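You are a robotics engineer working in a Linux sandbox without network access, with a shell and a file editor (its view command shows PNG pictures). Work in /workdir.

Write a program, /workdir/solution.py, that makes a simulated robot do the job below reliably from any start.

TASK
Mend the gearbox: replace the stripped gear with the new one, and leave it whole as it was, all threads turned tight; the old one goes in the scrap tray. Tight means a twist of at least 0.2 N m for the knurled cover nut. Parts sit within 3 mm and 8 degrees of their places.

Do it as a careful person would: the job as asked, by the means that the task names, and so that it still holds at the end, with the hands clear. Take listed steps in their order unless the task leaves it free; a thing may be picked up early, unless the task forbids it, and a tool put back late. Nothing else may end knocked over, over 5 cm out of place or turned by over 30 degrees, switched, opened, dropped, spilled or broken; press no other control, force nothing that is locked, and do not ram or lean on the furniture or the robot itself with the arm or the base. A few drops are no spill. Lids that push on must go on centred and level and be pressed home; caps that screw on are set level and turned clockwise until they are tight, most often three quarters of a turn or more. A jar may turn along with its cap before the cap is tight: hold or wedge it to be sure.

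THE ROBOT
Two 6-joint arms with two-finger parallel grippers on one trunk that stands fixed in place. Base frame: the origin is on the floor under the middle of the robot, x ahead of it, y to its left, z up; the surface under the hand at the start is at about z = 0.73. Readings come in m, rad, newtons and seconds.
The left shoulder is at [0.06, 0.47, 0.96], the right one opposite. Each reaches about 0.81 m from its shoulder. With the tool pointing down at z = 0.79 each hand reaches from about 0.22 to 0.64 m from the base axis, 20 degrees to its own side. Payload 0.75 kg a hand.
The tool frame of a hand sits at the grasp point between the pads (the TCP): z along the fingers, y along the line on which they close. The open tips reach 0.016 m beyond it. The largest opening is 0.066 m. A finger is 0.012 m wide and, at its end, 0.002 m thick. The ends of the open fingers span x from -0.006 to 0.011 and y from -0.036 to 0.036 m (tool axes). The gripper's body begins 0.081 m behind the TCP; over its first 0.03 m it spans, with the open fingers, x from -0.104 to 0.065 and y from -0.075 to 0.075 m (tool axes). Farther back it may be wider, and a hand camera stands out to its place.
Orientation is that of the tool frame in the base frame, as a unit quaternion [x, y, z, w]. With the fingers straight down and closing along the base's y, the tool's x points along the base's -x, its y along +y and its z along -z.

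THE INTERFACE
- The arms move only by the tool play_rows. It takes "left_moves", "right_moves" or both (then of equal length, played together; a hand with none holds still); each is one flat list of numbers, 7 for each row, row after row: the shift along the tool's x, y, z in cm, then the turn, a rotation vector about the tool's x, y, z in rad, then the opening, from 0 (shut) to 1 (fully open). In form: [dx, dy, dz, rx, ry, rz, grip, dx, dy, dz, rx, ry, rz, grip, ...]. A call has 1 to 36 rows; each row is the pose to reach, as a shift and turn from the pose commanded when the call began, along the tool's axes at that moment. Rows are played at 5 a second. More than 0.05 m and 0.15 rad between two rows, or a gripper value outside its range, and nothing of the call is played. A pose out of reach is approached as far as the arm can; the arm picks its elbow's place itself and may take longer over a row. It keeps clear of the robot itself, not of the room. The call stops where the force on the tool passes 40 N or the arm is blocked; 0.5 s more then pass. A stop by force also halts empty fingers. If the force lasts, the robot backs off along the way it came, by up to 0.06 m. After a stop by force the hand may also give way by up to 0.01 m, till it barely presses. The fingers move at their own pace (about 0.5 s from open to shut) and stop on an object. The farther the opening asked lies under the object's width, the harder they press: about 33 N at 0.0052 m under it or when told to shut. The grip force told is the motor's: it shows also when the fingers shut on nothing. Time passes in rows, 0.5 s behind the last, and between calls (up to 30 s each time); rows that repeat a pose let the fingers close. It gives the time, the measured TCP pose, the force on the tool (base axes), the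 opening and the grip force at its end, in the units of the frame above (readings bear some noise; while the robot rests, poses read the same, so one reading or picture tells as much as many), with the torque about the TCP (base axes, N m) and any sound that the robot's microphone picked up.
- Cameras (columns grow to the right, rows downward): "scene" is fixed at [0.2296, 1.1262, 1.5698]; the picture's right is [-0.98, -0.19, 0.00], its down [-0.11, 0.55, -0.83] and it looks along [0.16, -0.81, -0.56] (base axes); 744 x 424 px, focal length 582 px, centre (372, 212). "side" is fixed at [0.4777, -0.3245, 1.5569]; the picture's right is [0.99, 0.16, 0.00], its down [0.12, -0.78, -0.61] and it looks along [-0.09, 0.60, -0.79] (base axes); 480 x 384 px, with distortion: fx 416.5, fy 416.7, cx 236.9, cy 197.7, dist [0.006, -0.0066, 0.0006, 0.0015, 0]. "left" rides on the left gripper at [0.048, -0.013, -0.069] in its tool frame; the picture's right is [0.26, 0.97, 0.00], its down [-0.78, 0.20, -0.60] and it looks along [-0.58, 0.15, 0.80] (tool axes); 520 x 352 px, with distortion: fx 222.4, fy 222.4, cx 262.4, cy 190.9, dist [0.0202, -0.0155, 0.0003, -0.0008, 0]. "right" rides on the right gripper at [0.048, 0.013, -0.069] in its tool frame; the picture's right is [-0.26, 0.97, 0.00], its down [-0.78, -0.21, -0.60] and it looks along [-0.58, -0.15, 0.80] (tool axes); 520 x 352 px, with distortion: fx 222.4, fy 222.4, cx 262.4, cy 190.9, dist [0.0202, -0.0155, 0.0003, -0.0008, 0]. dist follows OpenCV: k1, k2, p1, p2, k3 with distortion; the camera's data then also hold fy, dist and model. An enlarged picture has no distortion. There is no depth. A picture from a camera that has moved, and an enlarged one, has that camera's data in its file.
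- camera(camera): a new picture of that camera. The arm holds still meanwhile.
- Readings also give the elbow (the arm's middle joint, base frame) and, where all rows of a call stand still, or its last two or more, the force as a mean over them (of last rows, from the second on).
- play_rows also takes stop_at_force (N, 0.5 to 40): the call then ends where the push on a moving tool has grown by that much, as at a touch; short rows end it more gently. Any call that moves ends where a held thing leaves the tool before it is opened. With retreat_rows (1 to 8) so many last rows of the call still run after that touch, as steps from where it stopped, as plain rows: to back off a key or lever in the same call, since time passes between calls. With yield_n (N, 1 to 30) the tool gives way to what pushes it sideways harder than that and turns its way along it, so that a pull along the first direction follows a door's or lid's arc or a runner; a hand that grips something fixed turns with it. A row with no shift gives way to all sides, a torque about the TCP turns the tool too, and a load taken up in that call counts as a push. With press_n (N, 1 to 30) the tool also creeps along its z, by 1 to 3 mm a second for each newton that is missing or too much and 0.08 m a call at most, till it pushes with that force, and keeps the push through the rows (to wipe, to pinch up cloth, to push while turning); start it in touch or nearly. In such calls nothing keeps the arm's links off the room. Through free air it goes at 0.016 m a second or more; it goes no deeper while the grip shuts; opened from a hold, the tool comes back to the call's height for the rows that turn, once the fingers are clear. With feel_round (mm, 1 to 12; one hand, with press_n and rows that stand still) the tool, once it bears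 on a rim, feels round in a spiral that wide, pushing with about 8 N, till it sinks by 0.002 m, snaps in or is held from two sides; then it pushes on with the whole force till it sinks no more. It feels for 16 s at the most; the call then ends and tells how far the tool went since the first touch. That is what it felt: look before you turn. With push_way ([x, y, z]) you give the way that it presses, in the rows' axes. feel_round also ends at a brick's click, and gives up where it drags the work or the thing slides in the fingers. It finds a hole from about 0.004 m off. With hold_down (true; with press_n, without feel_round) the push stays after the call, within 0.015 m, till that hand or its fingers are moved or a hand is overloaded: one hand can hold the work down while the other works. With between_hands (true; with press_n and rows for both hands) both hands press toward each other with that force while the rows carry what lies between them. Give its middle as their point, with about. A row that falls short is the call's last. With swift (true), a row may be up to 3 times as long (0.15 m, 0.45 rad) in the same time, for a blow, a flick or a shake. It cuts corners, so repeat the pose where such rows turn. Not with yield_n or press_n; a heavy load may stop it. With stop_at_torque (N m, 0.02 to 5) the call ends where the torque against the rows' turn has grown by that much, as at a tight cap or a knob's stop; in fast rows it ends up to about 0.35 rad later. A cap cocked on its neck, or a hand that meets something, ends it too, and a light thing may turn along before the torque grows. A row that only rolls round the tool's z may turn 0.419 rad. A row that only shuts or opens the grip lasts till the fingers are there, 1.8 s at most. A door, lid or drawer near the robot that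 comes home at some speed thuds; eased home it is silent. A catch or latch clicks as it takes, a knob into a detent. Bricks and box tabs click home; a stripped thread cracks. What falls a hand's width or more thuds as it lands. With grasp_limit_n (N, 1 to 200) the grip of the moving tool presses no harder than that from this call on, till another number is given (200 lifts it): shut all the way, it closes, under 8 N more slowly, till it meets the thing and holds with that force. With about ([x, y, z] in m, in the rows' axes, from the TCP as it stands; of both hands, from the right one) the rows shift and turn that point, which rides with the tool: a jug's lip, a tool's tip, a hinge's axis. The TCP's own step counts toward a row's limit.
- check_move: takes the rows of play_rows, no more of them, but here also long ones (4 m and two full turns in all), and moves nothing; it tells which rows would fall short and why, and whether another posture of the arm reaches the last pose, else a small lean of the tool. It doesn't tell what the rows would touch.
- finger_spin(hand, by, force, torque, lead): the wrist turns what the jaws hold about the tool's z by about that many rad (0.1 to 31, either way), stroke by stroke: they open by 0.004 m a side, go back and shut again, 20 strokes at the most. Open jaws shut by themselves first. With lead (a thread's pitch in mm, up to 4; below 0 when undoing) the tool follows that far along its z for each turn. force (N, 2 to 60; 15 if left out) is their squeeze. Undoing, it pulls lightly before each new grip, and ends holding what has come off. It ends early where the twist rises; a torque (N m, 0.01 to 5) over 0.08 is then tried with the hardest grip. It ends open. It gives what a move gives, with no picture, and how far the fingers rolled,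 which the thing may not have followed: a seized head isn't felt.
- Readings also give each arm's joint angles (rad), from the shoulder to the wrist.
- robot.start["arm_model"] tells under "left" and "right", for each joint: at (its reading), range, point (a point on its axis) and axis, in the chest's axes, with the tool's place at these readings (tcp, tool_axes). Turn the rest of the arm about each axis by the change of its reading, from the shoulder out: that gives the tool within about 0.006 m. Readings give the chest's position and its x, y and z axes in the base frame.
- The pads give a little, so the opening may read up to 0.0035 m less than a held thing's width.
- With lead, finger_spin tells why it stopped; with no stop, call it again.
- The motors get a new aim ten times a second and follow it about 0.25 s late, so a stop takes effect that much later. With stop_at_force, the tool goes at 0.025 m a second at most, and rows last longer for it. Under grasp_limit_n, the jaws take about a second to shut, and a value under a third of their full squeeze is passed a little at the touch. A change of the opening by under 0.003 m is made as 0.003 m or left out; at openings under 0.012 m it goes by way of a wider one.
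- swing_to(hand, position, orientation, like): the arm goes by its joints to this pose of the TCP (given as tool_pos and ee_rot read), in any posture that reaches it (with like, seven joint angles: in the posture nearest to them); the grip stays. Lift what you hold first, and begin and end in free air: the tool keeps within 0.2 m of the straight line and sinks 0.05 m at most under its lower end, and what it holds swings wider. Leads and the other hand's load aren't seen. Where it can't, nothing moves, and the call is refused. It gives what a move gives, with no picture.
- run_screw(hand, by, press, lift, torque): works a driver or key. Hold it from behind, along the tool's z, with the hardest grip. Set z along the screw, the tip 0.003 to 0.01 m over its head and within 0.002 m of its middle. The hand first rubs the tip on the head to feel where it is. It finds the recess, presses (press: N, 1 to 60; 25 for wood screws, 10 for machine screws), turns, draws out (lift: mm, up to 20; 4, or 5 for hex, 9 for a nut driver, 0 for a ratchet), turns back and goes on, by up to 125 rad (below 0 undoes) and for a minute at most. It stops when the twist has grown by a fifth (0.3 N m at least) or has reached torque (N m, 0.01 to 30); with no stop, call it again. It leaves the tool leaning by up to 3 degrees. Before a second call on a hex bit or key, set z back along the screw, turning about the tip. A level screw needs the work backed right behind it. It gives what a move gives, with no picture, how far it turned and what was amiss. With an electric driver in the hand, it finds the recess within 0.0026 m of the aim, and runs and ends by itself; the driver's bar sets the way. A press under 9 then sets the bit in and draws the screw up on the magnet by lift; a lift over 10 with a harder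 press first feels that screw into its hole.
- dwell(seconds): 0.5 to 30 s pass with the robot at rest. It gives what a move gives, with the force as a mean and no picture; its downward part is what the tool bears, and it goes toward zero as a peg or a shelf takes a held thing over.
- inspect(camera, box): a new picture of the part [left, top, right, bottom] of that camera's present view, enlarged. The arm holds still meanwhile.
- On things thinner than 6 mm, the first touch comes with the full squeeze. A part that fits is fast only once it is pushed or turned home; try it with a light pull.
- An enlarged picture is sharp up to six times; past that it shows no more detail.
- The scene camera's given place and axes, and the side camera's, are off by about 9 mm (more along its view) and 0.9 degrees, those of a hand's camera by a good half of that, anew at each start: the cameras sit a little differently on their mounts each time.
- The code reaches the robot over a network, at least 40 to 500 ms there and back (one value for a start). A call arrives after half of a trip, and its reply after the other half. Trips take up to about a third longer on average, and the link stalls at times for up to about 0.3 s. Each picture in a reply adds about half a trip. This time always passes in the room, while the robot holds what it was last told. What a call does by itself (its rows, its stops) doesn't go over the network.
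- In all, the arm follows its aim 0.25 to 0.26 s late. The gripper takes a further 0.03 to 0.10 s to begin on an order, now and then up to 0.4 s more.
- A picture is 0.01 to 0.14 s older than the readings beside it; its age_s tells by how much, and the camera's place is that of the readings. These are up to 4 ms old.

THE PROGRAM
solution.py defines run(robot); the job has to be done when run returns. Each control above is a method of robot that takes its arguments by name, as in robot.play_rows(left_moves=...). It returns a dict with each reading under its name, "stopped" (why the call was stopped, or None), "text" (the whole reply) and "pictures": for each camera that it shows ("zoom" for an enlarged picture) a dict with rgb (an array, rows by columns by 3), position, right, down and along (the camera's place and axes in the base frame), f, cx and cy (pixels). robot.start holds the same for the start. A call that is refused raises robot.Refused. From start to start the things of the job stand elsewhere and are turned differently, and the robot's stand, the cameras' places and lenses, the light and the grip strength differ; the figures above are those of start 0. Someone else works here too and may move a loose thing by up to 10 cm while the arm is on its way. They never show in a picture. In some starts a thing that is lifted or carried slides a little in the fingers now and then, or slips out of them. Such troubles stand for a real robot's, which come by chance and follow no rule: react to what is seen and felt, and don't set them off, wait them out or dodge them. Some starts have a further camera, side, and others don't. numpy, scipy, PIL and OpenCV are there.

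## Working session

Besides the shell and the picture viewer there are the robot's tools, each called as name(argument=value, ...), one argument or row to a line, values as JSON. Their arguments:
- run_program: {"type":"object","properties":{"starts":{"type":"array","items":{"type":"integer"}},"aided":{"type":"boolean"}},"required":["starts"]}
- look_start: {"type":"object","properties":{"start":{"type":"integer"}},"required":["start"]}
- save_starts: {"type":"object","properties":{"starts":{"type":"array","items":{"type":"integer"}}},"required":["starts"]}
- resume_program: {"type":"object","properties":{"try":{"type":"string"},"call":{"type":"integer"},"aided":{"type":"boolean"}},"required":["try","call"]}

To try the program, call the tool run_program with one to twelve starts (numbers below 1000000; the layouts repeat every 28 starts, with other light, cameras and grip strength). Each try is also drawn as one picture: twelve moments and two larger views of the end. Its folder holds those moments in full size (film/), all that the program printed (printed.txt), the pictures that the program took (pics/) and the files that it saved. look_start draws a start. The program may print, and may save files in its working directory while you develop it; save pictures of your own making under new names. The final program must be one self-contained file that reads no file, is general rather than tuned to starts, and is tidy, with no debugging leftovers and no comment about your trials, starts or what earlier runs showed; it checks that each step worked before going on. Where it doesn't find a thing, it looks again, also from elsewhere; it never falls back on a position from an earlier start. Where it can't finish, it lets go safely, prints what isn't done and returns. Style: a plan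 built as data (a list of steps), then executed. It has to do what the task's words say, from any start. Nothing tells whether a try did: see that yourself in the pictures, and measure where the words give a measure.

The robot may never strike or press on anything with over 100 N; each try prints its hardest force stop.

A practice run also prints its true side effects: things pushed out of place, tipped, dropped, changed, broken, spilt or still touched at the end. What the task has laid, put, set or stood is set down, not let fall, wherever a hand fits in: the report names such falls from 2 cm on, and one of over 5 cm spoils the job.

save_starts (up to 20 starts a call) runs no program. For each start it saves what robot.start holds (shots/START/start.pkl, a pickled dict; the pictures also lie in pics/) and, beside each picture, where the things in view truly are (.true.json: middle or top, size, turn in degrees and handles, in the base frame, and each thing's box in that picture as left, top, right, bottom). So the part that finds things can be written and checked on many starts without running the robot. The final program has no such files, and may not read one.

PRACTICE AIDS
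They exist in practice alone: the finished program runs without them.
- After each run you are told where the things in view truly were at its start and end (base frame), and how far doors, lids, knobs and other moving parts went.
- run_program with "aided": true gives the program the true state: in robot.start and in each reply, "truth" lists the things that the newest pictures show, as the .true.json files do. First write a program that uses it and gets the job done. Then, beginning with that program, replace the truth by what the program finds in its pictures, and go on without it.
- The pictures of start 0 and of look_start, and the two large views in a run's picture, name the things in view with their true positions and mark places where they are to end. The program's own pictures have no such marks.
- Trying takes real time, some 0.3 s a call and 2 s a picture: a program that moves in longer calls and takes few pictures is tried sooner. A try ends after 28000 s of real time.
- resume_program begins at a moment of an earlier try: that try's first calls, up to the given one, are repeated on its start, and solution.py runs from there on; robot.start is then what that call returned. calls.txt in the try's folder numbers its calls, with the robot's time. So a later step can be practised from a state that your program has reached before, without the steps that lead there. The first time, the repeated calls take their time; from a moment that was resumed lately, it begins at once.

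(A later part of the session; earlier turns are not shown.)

View /workdir/v/a.png

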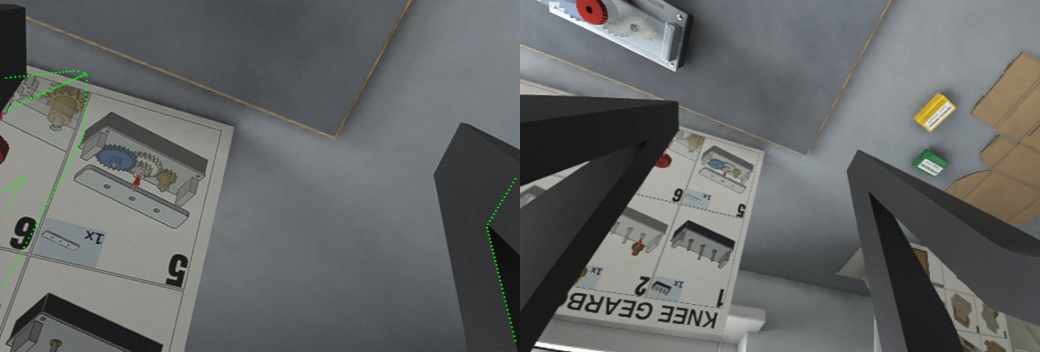

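```bash
cd /workdir && ls && cat mk.sh && cat src/a_geometry.py src/b_shape.py src/c_parts.py
```

```text
__pycache__
dev
lib.py
mk.sh
mont.py
pics
runs
shots
solution.py
src
start0
starts.txt
t1.py
t2.py
v
#!/bin/bash
cd /workdir/src; cat a_geometry.py b_shape.py c_parts.py d_view.py e_arm.py "$@" > ../solution.py; python3 -m py_compile ../solution.py
from functools import lru_cache

import cv2
import numpy as np
from scipy.optimize import least_squares
from scipy.spatial.transform import Rotation

MM = 1e-3
DEG = np.pi / 180
UP = np.array([0.0, 0.0, 1.0])


class Trouble(Exception):
    """A step did not work."""


# ---------------------------------------------------------------- poses (4 x 4 matrices)

def turn(vector):
    return cv2.Rodrigues(np.array(vector, float))[0]


def turn_vector(R):
    return Rotation.from_matrix(R).as_rotvec()


def pose(R=None, p=(0, 0, 0)):
    T = np.eye(4)
    T[:3, 3] = p
    if R is not None:
        T[:3, :3] = R
    return T


def flat(x=0.0, y=0.0, z=0.0, yaw=0.0):
    return pose(turn([0, 0, yaw]), (x, y, z))


def inv(T):
    return pose(T[:3, :3].T, -T[:3, :3].T @ T[:3, 3])


def apply(T, points):
    return np.asarray(points) @ T[:3, :3].T + T[:3, 3]


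def down(yaw):
    """Fingers straight down; the hand's camera looks along yaw."""
    return turn([0, 0, yaw]) @ np.diag([-1.0, 1.0, -1.0])


def heading(T):
    return np.arctan2(T[1, 0], T[0, 0])


def tilt(T):
    return np.arccos(np.clip(T[2, 2], -1, 1))


def levelled(T):
    return flat(*T[:3, 3], heading(T))


def wrap(angle, period=2 * np.pi):
    return (angle + period / 2) % period - period / 2


def apart(A, B):
    """Distance and angle between two poses."""
    return np.linalg.norm(A[:3, 3] - B[:3, 3]), np.linalg.norm(turn_vector(A[:3, :3].T @ B[:3, :3]))


def aside(A, B):
    return np.linalg.norm(A[:2, 3] - B[:2, 3])


# ---------------------------------------------------------------- edge models (built in mm, kept in m)

def circle(radius, centre=(0, 0), count=None):
    angles = np.linspace(0, 2 * np.pi, count or int(np.clip(radius * 6, 16, 48)), endpoint=False)
    return radius * np.c_[np.cos(angles), np.sin(angles)] + centre


def rectangle(a, b, centre=(0, 0), corner=0):
    outline = []
    for k, (i, j) in enumerate(((1, 1), (-1, 1), (-1, -1), (1, -1))):
        angles = (k + np.linspace(0, 1, 5 if corner else 1)) * np.pi / 2
        outline.append(corner * np.c_[np.cos(angles), np.sin(angles)] + (i * (a - corner), j * (b - corner)))
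    return np.vstack(outline) + centre


def toothed(count, flank, phase=0.0):
    """A gear's outline; flank lists (radius, half width) from a tooth's root to its tip."""
    radii, widths = np.array(flank, float).T
    angles = np.r_[-widths / radii, (widths / radii)[::-1]]
    angles = (angles + phase + np.arange(count)[:, None] * 2 * np.pi / count).ravel()
    return np.tile(np.r_[radii, radii[::-1]], count)[:, None] * np.c_[np.cos(angles), np.sin(angles)]


class Shape:
    """Sample points on a thing's edges, and upright solids that can hide them."""

    def __init__(self, period=2 * np.pi):
        self.period = period
        self.edges = np.zeros((0, 10))
        self.posts = np.zeros((0, 4))
        self.solids = []

    @property
    def points(self):
        return self.edges[:, :3]

    @property
    def middle(self):
        return (self.points.min(0) + self.points.max(0)) / 2

    def line(self, a, b, facing=(0, 0, 0), step=1.5, weight=1.0):
        a, b = np.array(a, float), np.array(b, float)
        length = np.linalg.norm(b - a)
        count = max(1, round(length / step))
        points = a + (np.arange(count)[:, None] + 0.5) / count * (b - a)
        rest = [*(b - a) / length, *facing, weight * min(1, length / count)]
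        self.edges = np.vstack([self.edges, np.c_[points * MM, np.tile(rest, (count, 1))]])

    def rim(self, outline, z, one_sided=False, **options):
        for a, b in zip(outline, np.roll(outline, -1, 0)):
            dx, dy = (b - a) / np.linalg.norm(b - a)
            self.line([*a, z], [*b, z], (dy, -dx, 0) if one_sided else (0, 0, 0), **options)

    def solid(self, outline, foot, top):
        low = outline.min(0) - 1
        mask = np.zeros(np.ceil((outline.max(0) + 1 - low) * 5).astype(int)[::-1], np.uint8)
        cv2.fillPoly(mask, [np.round((outline - low) * 80).astype(np.int32)], 1, shift=4)
        self.solids.append((cv2.erode(mask, np.ones((5, 5), np.uint8)) > 0, low * MM, foot * MM, top * MM))

    def prism(self, outline, foot, top, **options):
        self.rim(outline, top, **options)
        self.rim(outline, foot, one_sided=True, **options)
        self.solid(outline, foot, top)

    def post(self, radius, foot, top, centre=(0, 0)):
        """The two sides of an upright cylinder, wherever it is seen from."""
        heights = np.arange(foot + 0.7, top - 0.5, 1.2)
        self.posts = np.vstack([self.posts, [np.array([*centre, z, radius]) * MM for z in heights]])

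    def samples(self, eye):
        centres, radii = self.posts[:, :3], self.posts[:, 3:]
        towards = eye[:2] - centres[:, :2]
        bearing = np.arctan2(towards[:, 1], towards[:, 0])
        spread = np.arccos(np.minimum(radii[:, 0] / np.linalg.norm(towards, axis=1), 1))
        sides = [centres + radii * np.c_[np.cos(a), np.sin(a), 0 * a] for a in (bearing - spread, bearing + spread)]
        sides = np.c_[np.vstack(sides), np.tile([0, 0, 1, 0, 0, 0, 1], (2 * len(radii), 1))]
        return np.vstack([self.edges, sides])

    def hides(self, points, eye):
        hidden, rays = np.zeros(len(points), bool), eye - points
        rise = np.where(np.abs(rays[:, 2]) < 1e-6, 1e-6, rays[:, 2])
        for mask, low, foot, top in self.solids:
            a, b = (foot + 2e-4 - points[:, 2]) / rise, (top - 2e-4 - points[:, 2]) / rise
            enter, leave = np.maximum(np.minimum(a, b), 0.002), np.minimum(np.maximum(a, b), 1)
            k = np.nonzero((leave > enter) & ~hidden)[0]
            along = enter[k, None] + (leave - enter)[k, None] * np.linspace(0, 1, 9)
            cells = np.round((points[k, None, :2] + along[..., None] * rays[k, None, :2] - low) * 5000).astype(int)
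            cells = np.clip(cells, 0, np.array(mask.shape[::-1]) - 1)
            hidden[k] = mask[cells[..., 1], cells[..., 0]].any(1)
        return hidden


# ---------------------------------------------------------------- the parts (mm, from each one's foot)

BOARD_Z = 0.742
SHAFT_X, SIDE_TIP, MIDDLE_TIP = 36.15, 70.4, 82.4
WHEEL_FLANK = [(21.62, 1.57), (23, 1.6), (24.3, 1.24), (25.82, 0.44)]
PINION_FLANK = [(9.6, 1.55), (11, 1.56), (12.3, 1.21), (13.74, 0.42)]
FINGER_HULLS = [
    [(8.1, 0, 16.5), (-1.7, 0, 16.1), (8.1, 1.6, 16.5), (-1.7, 1.6, 16.1),
     (19, 6, -40), (19, 27, -40), (-25, 6.5, -50), (-25, 30, -50)],
    [(19, 5.5, -40), (19, 30, -40), (25, 7, -46), (25, 33, -46), (29, 7, -52), (29, 35, -52),
     (29, 7.5, -59), (29, 37, -59), (22, 8, -62), (22, 37, -62), (-20, 7, -52), (-20, 33, -52)]]


def finger_shape(gap):
    shape = Shape()
    for side in (-1, 1):
        for a, b, weight in (((8.1, 0.06, 16.45), (-1.7, -0.06, 16.1), 2),
                             ((8.1, 0.06, 16.45), (8.1, 1.63, 16.45), 2),
                             ((-1.7, -0.06, 16.1), (-17.8, 4.43, -28.63), 2),
                             ((8.1, 1.63, 16.45), (15.9, 18.9, -22.31), 2),
                             ((8.1, 0.06, 16.45), (14.3, 3.55, -15.85), 0.6),
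                             ((1.9, 1.85, -1.4), (-8.4, 4.73, -30.3), 1),
                             ((1.9, 1.85, -1.4), (6.03, 4.16, -23.08), 1)):
            ends = (np.array([a, b]) + (0, gap / MM / 2, 0)) * (1, side, 1)
            shape.line(*ends, step=0.7, weight=weight)
    return shape


def hub(shape, foot, top, centre=(0, 0)):
    shape.rim(circle(7.05, centre), top)
    shape.post(7.05, foot, top, centre)
    shape.solid(circle(7.05, centre), foot, top)


@lru_cache(None)
def housing_shape(mounted):
    """The housing, with those parts on it that are named in mounted."""
    shape = Shape()
    shape.rim(rectangle(76, 35), 36)
    for side in (-1, 1):
        wall = rectangle(4.6, 19.85, (side * 69.6, 0))
        shape.prism(wall, 36, 63.6)
        for corner in wall:
            shape.line([*corner, 37], [*corner, 63])
    hub(shape, 46, 63.1, (-SHAFT_X, 0))
    shape.solid(circle(13.7, (-SHAFT_X, 0)), 37, 45)
    for name, x, wheel in (('middle', 0, 37), ('output', SHAFT_X, 46.5)):
        if name in mounted:
            shape.solid(circle(25, (x, 0)), wheel, wheel + 8)
            hub(shape, 56, 63, (x, 0))
        else:
            shape.rim(circle(6, (x, 0)), 37)
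            shape.post(3, 38, 64, (x, 0))
    if 'cover' in mounted:
        shape.rim(rectangle(74.1, 19, corner=5), 72)
        shape.rim(rectangle(74.1, 19, corner=5), 64, one_sided=True)
        for side in (-1, 1):
            shape.rim(circle(3.6, (side * SHAFT_X, 0)), 72)
    else:
        for x, top in ((-SHAFT_X, SIDE_TIP), (0, MIDDLE_TIP), (SHAFT_X, SIDE_TIP)):
            shape.rim(circle(1.92, (x, 0)), top)
            shape.post(3, 64, top - 1.5, (x, 0))
            shape.solid(circle(3, (x, 0)), 36, top - 1.2)
    if 'nut' in mounted:
        shape.solid(circle(13), 77, 92)
    return shape


@lru_cache(None)
def nut_shape():
    shape = Shape(15 * DEG)
    shape.prism(circle(1, count=48) * np.tile([13, 12.3], 24)[:, None], 5, 15, step=0.85)
    shape.rim(circle(3.35), 15)
    return shape


@lru_cache(None)
def motor_pinion_shape():
    shape = Shape(30 * DEG)
    shape.prism(toothed(12, PINION_FLANK), 0, 8)
    hub(shape, 8, 26)
    shape.solid(circle(3), 26, 33)
    return shape


@lru_cache(None)
def cover_shape():
    shape = Shape(np.pi)
    shape.rim(rectangle(74.1, 19, corner=5), 8)
    shape.rim(rectangle(74.1, 19, corner=5), 0, one_sided=True)
    for x in (-SHAFT_X, 0, SHAFT_X):
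        shape.rim(circle(3.6, (x, 0)), 8)
    return shape


@lru_cache(None)
def middle_gear_shape():
    shape = Shape(30 * DEG)
    shape.prism(toothed(24, WHEEL_FLANK), 0, 8)
    shape.prism(toothed(12, PINION_FLANK, 7.5 * DEG), 8, 18)
    hub(shape, 18, 26)
    shape.rim(circle(3.15), 26)
    return shape


@lru_cache(None)
def output_gear_shape():
    shape = Shape(15 * DEG)
    shape.prism(toothed(24, WHEEL_FLANK), 9.6, 17.45)
    hub(shape, 17.5, 26)
    shape.rim(circle(3.15), 26)
    return shape
```

```bash
cd /workdir && cat src/d_view.py src/e_arm.py
```

```text
# ---------------------------------------------------------------- fitting edge models to a picture

def camera_pose(picture):
    axes = np.c_[picture['right'], picture['down'], picture['along']]
    return pose(Rotation.from_matrix(axes).as_matrix(), picture['position'])


class View:
    """A picture without distortion, taken from the pose eye."""

    def __init__(self, picture, eye):
        self.rgb, self.eye, self.f = picture['rgb'], eye, picture['f']
        self.centre = np.array([picture['cx'], picture['cy']]) - 0.5
        self.size = np.array(self.rgb.shape[1::-1])
        self.blocked = np.zeros(self.rgb.shape[:2], np.uint8)
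        self.image = cv2.GaussianBlur(np.sqrt(self.rgb.astype(np.float32) + 12) * 20, (0, 0), 0.8)
        smooth = cv2.GaussianBlur(self.image, (0, 0), 0.8)
        gx, gy = cv2.Sobel(smooth, cv2.CV_32F, 1, 0) / 8, cv2.Sobel(smooth, cv2.CV_32F, 0, 1) / 8
        a, b = (gx * gx - gy * gy).mean(2), (2 * gx * gy).mean(2)
        slope, way = np.sqrt(np.hypot(a, b)), np.arctan2(b, a) / 2
        grid = np.dstack(np.meshgrid(*map(np.arange, self.size)))
        beside = [self.sample(slope, grid + k * np.dstack([np.cos(way), np.sin(way)])) for k in (-1, 1)]
        self.noise = max(0.25, float(np.median(slope)))
        ridge = (slope >= np.maximum(*beside)) * np.clip((slope / self.noise - 1.5) / 4, 0, 1)
        self.ridges = np.dstack([ridge * np.cos(2 * way), ridge * np.sin(2 * way)]).astype(np.float32)

    @staticmethod
    def sample(image, pixels):
        return cv2.remap(image, pixels.astype(np.float32), None, cv2.INTER_LINEAR, borderMode=cv2.BORDER_REPLICATE)

    def project(self, points):
        local = apply(inv(self.eye), points)
        return self.centre + self.f * local[..., :2] / np.maximum(local[..., 2:], 1e-3)

    def on_plane(self, pixel, z):
        ray = self.eye[:3, :3] @ np.r_[pixel - self.centre, self.f]
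        return self.eye[:3, 3] + ray * (z - self.eye[2, 3]) / ray[2]

    def block(self, points, margin=7):
        """Leave out the part of the picture that lies within the outline of these points."""
        outline = cv2.convexHull(np.clip(self.project(points), -3e3, 3e3).astype(np.int32))
        cv2.fillConvexPoly(self.blocked, outline, 1)
        cv2.polylines(self.blocked, [outline], True, 1, margin)

    def shown(self, shape, T):
        """The edge samples in sight: points, pixels, normals in the picture, pixels per metre, weights."""
        eye = apply(inv(T), self.eye[:3, 3])
        edges = shape.samples(eye)
        rays = eye - edges[:, :3]
        rays /= np.linalg.norm(rays, axis=1)[:, None]
        local = apply(inv(self.eye) @ T, edges[:, :3])
        pixels = self.project(apply(T, edges[:, :3]))
        good = (local[:, 2] > 0.02) & (pixels > 3).all(1) & (pixels < self.size - 4).all(1)
        good &= ~edges[:, 6:9].any(1) | ((edges[:, 6:9] * rays).sum(1) > 0.08)
        good &= np.abs((edges[:, 3:6] * rays).sum(1)) < 0.985
        k = np.nonzero(good)[0]
        k = k[self.blocked[pixels[k, 1].astype(int), pixels[k, 0].astype(int)] == 0]
        k = k[~shape.hides(edges[k, :3], eye)]
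        local, ways = local[k], edges[k, 3:6] @ (self.eye[:3, :3].T @ T[:3, :3]).T
        tangents = ways[:, :2] * local[:, 2:] - local[:, :2] * ways[:, 2:]
        normals = tangents[:, ::-1] * (-1, 1) / (np.linalg.norm(tangents, axis=1)[:, None] + 1e-12)
        gains = np.c_[normals, -(normals * local[:, :2]).sum(1) / local[:, 2]] * self.f / local[:, 2:]
        return apply(T, edges[k, :3]), pixels[k], normals, gains @ self.eye[:3, :3].T, edges[k, 9]

    def seek(self, pixels, normals, reach):
        """How far along its normal each sample's edge lies in the picture, and how clear it is."""
        steps = np.arange(-reach - 1.5, reach + 1.6, 0.5)
        tangents = normals[:, ::-1] * (1, -1)
        lanes = [self.sample(self.image, (pixels + k * tangents)[:, None] + steps[:, None] * normals[:, None])
                 for k in (-1, 0, 1)]
        profile = sum(lanes) / 3
        across = np.sqrt(((profile[:, 2:] - profile[:, :-2]) ** 2).mean(2))
        along = np.sqrt(((lanes[2] - lanes[0])[:, 2:-2] ** 2).mean(2)) / 2
        a, b, c = across[:, :-2], across[:, 1:-1], across[:, 2:]
        peak = (b >= a) & (b > c) & (along < 0.7 * b)
        offsets = np.where(peak, steps[2:-2] + 0.25 * (a - c) / np.minimum(a - 2 * b + c, -1e-6), 0)
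        clarity = peak * np.clip((b / self.noise - 1.5) / 5, 0, 1)
        merit = clarity * np.sqrt(b / (b.max(1, keepdims=True) + 1e-6)) * np.exp(-0.5 * (offsets / (0.6 * reach)) ** 2)
        best = np.arange(len(pixels)), merit.argmax(1)
        return offsets[best], clarity[best]

    def refine(self, shape, T, doubt, reaches=(7, 5, 4, 3, 2, 2)):
        """The pose near T that fits best, and the share of its edges that the picture bears out.

        doubt is how far T may be off: sideways, in height, in tilt and in yaw.
        """
        prior, stiffness = T, np.diag(np.array(doubt, float)[[0, 0, 1, 2, 2, 3]] ** -2)
        for reach in reaches:
            points, pixels, normals, gains, weights = self.shown(shape, T)
            if weights.sum() < 20:
                return T, 0.0
            offsets, clarity = self.seek(pixels, normals, reach)
            middle = apply(T, shape.middle)
            J = np.c_[gains, np.cross(points - middle, gains)]
            back = np.r_[apply(prior, shape.middle) - middle, turn_vector(prior[:3, :3] @ T[:3, :3].T)]
            x = np.zeros(6)
            for k in range(6):
                w = 0.3 * weights * clarity / (1 + ((offsets - J @ x) / max(0.5, reach / (2 + k))) ** 2)
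                x = np.linalg.solve(J.T @ (w[:, None] * J) + stiffness, J.T @ (w * offsets) + stiffness @ back)
            R = turn(x[3:])
            T = pose(R, middle - R @ middle + x[:3]) @ T
        return T, float(np.average(clarity * np.exp(-0.5 * (offsets - J @ x) ** 2), weights=weights))

    def locate(self, shape, guesses, reach, doubt, keep=4):
        """Slide each guess over the picture by up to reach (m) and refine those that match best."""
        middle = apply(guesses[0], shape.middle)
        reach = int(np.clip(reach * self.f / np.linalg.norm(middle - self.eye[:3, 3]), 2, 150))
        ridges = cv2.copyMakeBorder(cv2.GaussianBlur(self.ridges, (0, 0), 2.0), *[reach] * 4, cv2.BORDER_CONSTANT)
        matches = []
        for T in guesses:
            points, pixels, normals, _, weights = self.shown(shape, T)
            if weights.sum() < 20:
                continue
            cells = np.round(pixels).astype(int)
            low, high = cells.min(0), cells.max(0) + 1
            stencil = np.zeros((*(high - low)[::-1], 2), np.float32)
            doubled = np.c_[normals[:, 0] ** 2 - normals[:, 1] ** 2, 2 * normals.prod(1)]
            np.add.at(stencil, tuple((cells - low).T[::-1]), doubled * weights[:, None] / weights.sum())
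            scores = cv2.matchTemplate(ridges[low[1]:high[1] + 2 * reach, low[0]:high[0] + 2 * reach],
                                       stencil, cv2.TM_CCORR)
            _, score, _, at = cv2.minMaxLoc(scores)
            middle = points.mean(0)
            moved = self.on_plane(self.project(middle) + at - reach, middle[2])
            matches.append((score, flat(*moved - middle) @ T))
        matches.sort(key=lambda match: -match[0])
        fits = [self.refine(shape, T, doubt) for T in [guesses[0]] + [T for _, T in matches[:keep]]]
        return max(fits, key=lambda fit: fit[1])


# ---------------------------------------------------------------- the arms

JOINTS = [0, 1, 3, 4, 5, 6]
OPEN = 0.066
ROLL_LIMIT = 2.9


class Arm:
    """Moves one arm by its readings, allowing for the sag and the friction of its joints."""

    def __init__(self, robot, side):
        self.robot, self.side = robot, side
        model, chest = robot.start['arm_model'][side], np.array(robot.start['chest position'])
        self.zero, self.limits = np.array(model['at'])[JOINTS], np.array(model['range'])[JOINTS]
        self.pivots = np.array(model['point'])[JOINTS] + chest
        self.axes = np.array(model['axis'])[JOINTS]
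        self.axes /= np.linalg.norm(self.axes, axis=1)[:, None]
        self.rest = pose(Rotation.from_matrix(np.array(model['tool_axes']).T).as_matrix(), model['tcp'] + chest)
        self.sag = np.array([0, -9, 3, 0, 0, 0]) * 1e-3
        self.play = np.array([1.5, 12, 6, 3, 3, 3]) * 1e-3
        self.variance = np.tile(np.diag([5e-3, 2e-3]) ** 2, (6, 1, 1))
        self.opening = 1.0
        self.note(robot.start)
        self.aim = self.forward(self.q + self.sag)[0]

    def forward(self, q):
        """The tool's pose at these joint angles, and its Jacobian."""
        T, axes, pivots = np.eye(4), [], []
        for axis, pivot, angle in zip(self.axes, self.pivots, q - self.zero):
            axes.append(T[:3, :3] @ axis)
            pivots.append(apply(T, pivot))
            R = turn(axis * angle)
            T = T @ pose(R, pivot - R @ pivot)
        T = T @ self.rest
        return T, np.c_[np.cross(axes, T[:3, 3] - pivots), axes].T

    def solve(self, goal, q):
        """The joint angles nearest to q that reach goal, or None."""
        q = np.array(q)
        for _ in range(40):
            T, J = self.forward(q)
            miss = np.r_[goal[:3, 3] - T[:3, 3], turn_vector(goal[:3, :3] @ T[:3, :3].T)]
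            if np.abs(miss).max() < 1e-6:
                return q
            step = np.linalg.solve(J.T @ J + 1e-7 * np.eye(6), J.T @ miss)
            q += step * min(1, 0.4 / np.abs(step).max())
        return None

    def posture(self, goal):
        """Joint angles for goal with the elbow up and clear of the joints' limits, or None."""
        x, y = goal[:2, 3] - self.pivots[0, :2]
        waist = -np.arctan2(y, x)
        q = self.solve(goal, [waist, 0.3, 1.9, 0, 0.95, wrap(waist + heading(goal) + np.pi)])
        if q is None:
            return None
        q[5] = wrap(q[5])
        inside = (q > self.limits[:, 0] + 0.08).all() and (q < self.limits[:, 1] - 0.08).all()
        return q if inside and q[2] < 2.75 and q[4] > 0.3 else None

    def note(self, reply):
        q = np.array(reply[self.side + '_joint angles'])[JOINTS]
        T, J = self.forward(q)
        self.q = q + np.linalg.pinv(J[:3]) @ (reply[self.side + '_tool_pos'] - T[:3, 3])
        self.read = self.forward(self.q)[0]
        self.gap = reply[self.side + '_grip_width']

    def send(self, aims, **options):
        """Play these poses as rows; the reply tells whether they were stopped."""
        for first in range(0, len(aims), 36):
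            rows = []
            for T in aims[first:first + 36]:
                step = inv(self.aim) @ T
                rows += [*100 * step[:3, 3], *turn_vector(step[:3, :3]), self.opening]
            reply = self.robot.play_rows(**{self.side + '_moves': [float(x) for x in rows]}, **options)
            self.aim = T
            self.note(reply)
            if reply['stopped'] or any('out of reach' in key for key in reply):
                self.lose_aim()
                break
        return reply

    def lose_aim(self):
        self.aim = self.forward(self.q + self.sag)[0]
        self.variance[:, 0, 0] += 8e-3 ** 2

    def learn(self, lag, way, travel):
        """Update each joint's sag and play from how far it stayed behind its aim."""
        travel = min(travel, 0.2)
        for j in range(6):
            self.variance[j] += np.diag([1e-3 + 0.03 * travel, 3e-4 + 0.005 * travel]) ** 2
            if way[j]:
                h = np.array([1, way[j]])
                gain = self.variance[j] @ h / (h @ self.variance[j] @ h + 1e-3 ** 2)
                miss = lag[j] - self.sag[j] - way[j] * self.play[j]
                self.sag[j] += gain[0] * miss
                self.play[j] = max(0, self.play[j] + gain[1] * miss)
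                self.variance[j] -= np.outer(gain, h @ self.variance[j])

    def follow(self, path, free=True, **options):
        """Go through these joint angles; free tells that nothing is touched on the way."""
        start, stuck, way, aims = self.q, self.q, np.zeros(6), []
        for q in path:
            moves = np.abs(q - stuck) > 3e-4
            way, stuck = np.where(moves, np.sign(q - stuck), way), np.where(moves, q, stuck)
            if not aims:
                aims.append(start + self.sag + 0.8 * way * self.play)
            aims.append(q + self.sag + way * self.play)
        last = aims[-1]
        reply = self.send([self.forward(q)[0] for q in aims + [last, last, path[-1] + self.sag]], **options)
        if free and not reply['stopped']:
            self.learn(last - self.q, way, np.abs(self.q - start).max())
        return reply

    def glide(self, goal, step, **options):
        """Go to goal in a straight line, by step (m) a row at most."""
        end = self.posture(goal)
        if end is None:
            raise Trouble(f'the {self.side} hand cannot reach {np.round(goal[:3, 3], 3)}')
        swing = max(apart(self.read, goal)[1], np.abs(end - self.q).max())
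        count = int(np.ceil(max(2, 1.5 * apart(self.read, goal)[0] / step, 1.5 * swing / 0.11)))
        path = []
        for t in np.arange(1, count + 1) / count:
            t = t * t * (3 - 2 * t)
            q = self.q + t * (end - self.q)
            on_line = self.solve(pose(self.forward(q)[0][:3, :3], (1 - t) * self.read[:3, 3] + t * goal[:3, 3]), q)
            path.append(q if on_line is None else on_line)
        return self.follow(path, **options)

    def roll_to(self, angle):
        """Turn the last joint alone."""
        count = int(np.ceil(abs(angle - self.q[5]) / 0.41))
        turns = np.linspace(0, self.q[5] - angle, count + 1)
        self.send([self.aim @ flat(yaw=a) for a in [*turns[1:], turns[-1]]])

    def jaws(self, gap, force=200):
        self.opening = min(1.0, gap / OPEN)
        self.send([self.aim], grasp_limit_n=force)


class Hand(Arm):
    """An arm with its camera, which shows how far the fingers truly are from where they are read."""

    def __init__(self, robot, side):
        super().__init__(robot, side)
        self.lens = robot.start['pictures'][side]
        self.mount = inv(self.read) @ camera_pose(self.lens)
        self.lean = np.eye(3)
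        self.flange = np.eye(4)
        self.levelled_at = None
        self.load = None

    @property
    def tool(self):
        return pose(self.lean @ self.read[:3, :3], self.read[:3, 3]) @ self.flange

    def as_read(self, T):
        T = T @ inv(self.flange)
        return pose(self.lean.T @ T[:3, :3], T[:3, 3])

    def go(self, T, step=0.04, **options):
        return self.glide(self.as_read(T), step, **options)

    def settle(self, T, within=0.5 * MM, height=1.2 * MM, tries=5):
        for _ in range(tries):
            if aside(T, self.tool) < within and abs(T[2, 3] - self.tool[2, 3]) < height and apart(T, self.tool)[1] < 0.012:
                return
            self.go(T, 0.01)

    def picture(self, points, eye):
        """The part of the camera's view that holds these points, enlarged."""
        local = apply(inv(eye), points)
        size = np.array(self.lens['rgb'].shape[1::-1])
        pixels = (self.lens['cx'], self.lens['cy']) + self.lens['f'] * local[:, :2] / np.maximum(local[:, 2:], 0.01)
        low, high = np.clip(pixels.min(0), 0, size), np.clip(pixels.max(0), 0, size)
        half = size / 2 * np.clip(((high - low) / size).max(), 0.2, 1)
        middle = np.clip((low + high) / 2, half, size - half)
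        box = [int(round(x)) for x in (*middle - half, *middle + half)]
        return View(self.robot.inspect(camera=self.side, box=box)['pictures']['zoom'], eye)

    def calibrate(self):
        """Find the camera's true place on the gripper from the fingers in its picture."""
        shape = finger_shape(self.gap)
        view = self.picture(apply(flat(), [(0, y, 0.012) for y in (-0.048, 0.048)]), self.mount)
        towards = self.mount[:3, 3] / np.linalg.norm(self.mount[:3, 3])
        guesses = [flat(*towards * d * MM) for d in sorted(np.arange(-14, 15, 3.5), key=abs)]
        T, quality = view.locate(shape, guesses, 0.014, (0.01, 0.01, 0.01, 0.01))
        DBG('fingers', self, view, shape, T, quality)
        if quality < 0.45:
            raise Trouble(f'the {self.side} camera does not show its fingers clearly')
        self.mount = inv(T) @ self.mount

    def view(self, points, margin, held=False):
        """A view of these points, less what the fingers and their load hide."""
        around = [np.array(points) + (x, y, 0) for x in (-margin, margin) for y in (-margin, margin)]
        view = self.picture(np.vstack(around), self.tool @ self.mount)
        for side in (-1, 1):
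            for hull in FINGER_HULLS:
                view.block(apply(self.tool, (np.array(hull) * MM + (0, self.gap / 2, 0)) * (1, side, 1)))
        if self.load and not held:
            view.block(apply(self.tool @ self.load.grip, self.load.shape.points))
        return view

    def look(self, shape, guess, reach, turns=(0,), rise=1.5 * MM, tag=''):
        """Find a level thing within reach (m) of guess; what tilt it shows is the arm's own."""
        drift = np.dot(apart(self.read, self.levelled_at), (1, 0.04)) if self.levelled_at is not None else 1
        view = self.view(apply(guess, shape.points), reach + 3 * MM)
        doubt = (reach, rise, min(0.06, 0.003 + 0.08 * drift), 0.1)
        T, quality = view.locate(shape, [guess @ flat(yaw=a) for a in turns], reach, doubt)
        DBG(tag, self, view, shape, T, quality)
        if quality < 0.35:
            return guess, quality
        seen = inv(self.tool) @ T
        self.lean = turn(np.cross(T[:3, 2], UP)) @ self.lean
        self.levelled_at = self.read
        return levelled(self.tool @ seen), quality

    def true_up(self, sightings):
        """Fit how the fingers sit on the roll axis to views of one level thing at several rolls."""
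        def errors(x):
            return pose(turn([*x[:2], 0]), [*x[2:4], 0]), turn([*x[4:], 0])

        def spread(x):
            flange, lean = errors(x)
            seen = np.array([pose(lean @ read[:3, :3], read[:3, 3]) @ flange @ T for read, T in sightings])
            tops = seen[:, :3, 3] + 0.08 * seen[:, :3, 2]
            return np.r_[(tops - tops.mean(0)).ravel() / 3e-4, seen[:, :2, 2].ravel() / 3e-3, x[:2] / 0.03, x[2:4] / 4e-3]

        self.flange, self.lean = errors(least_squares(spread, np.zeros(6)).x)
```

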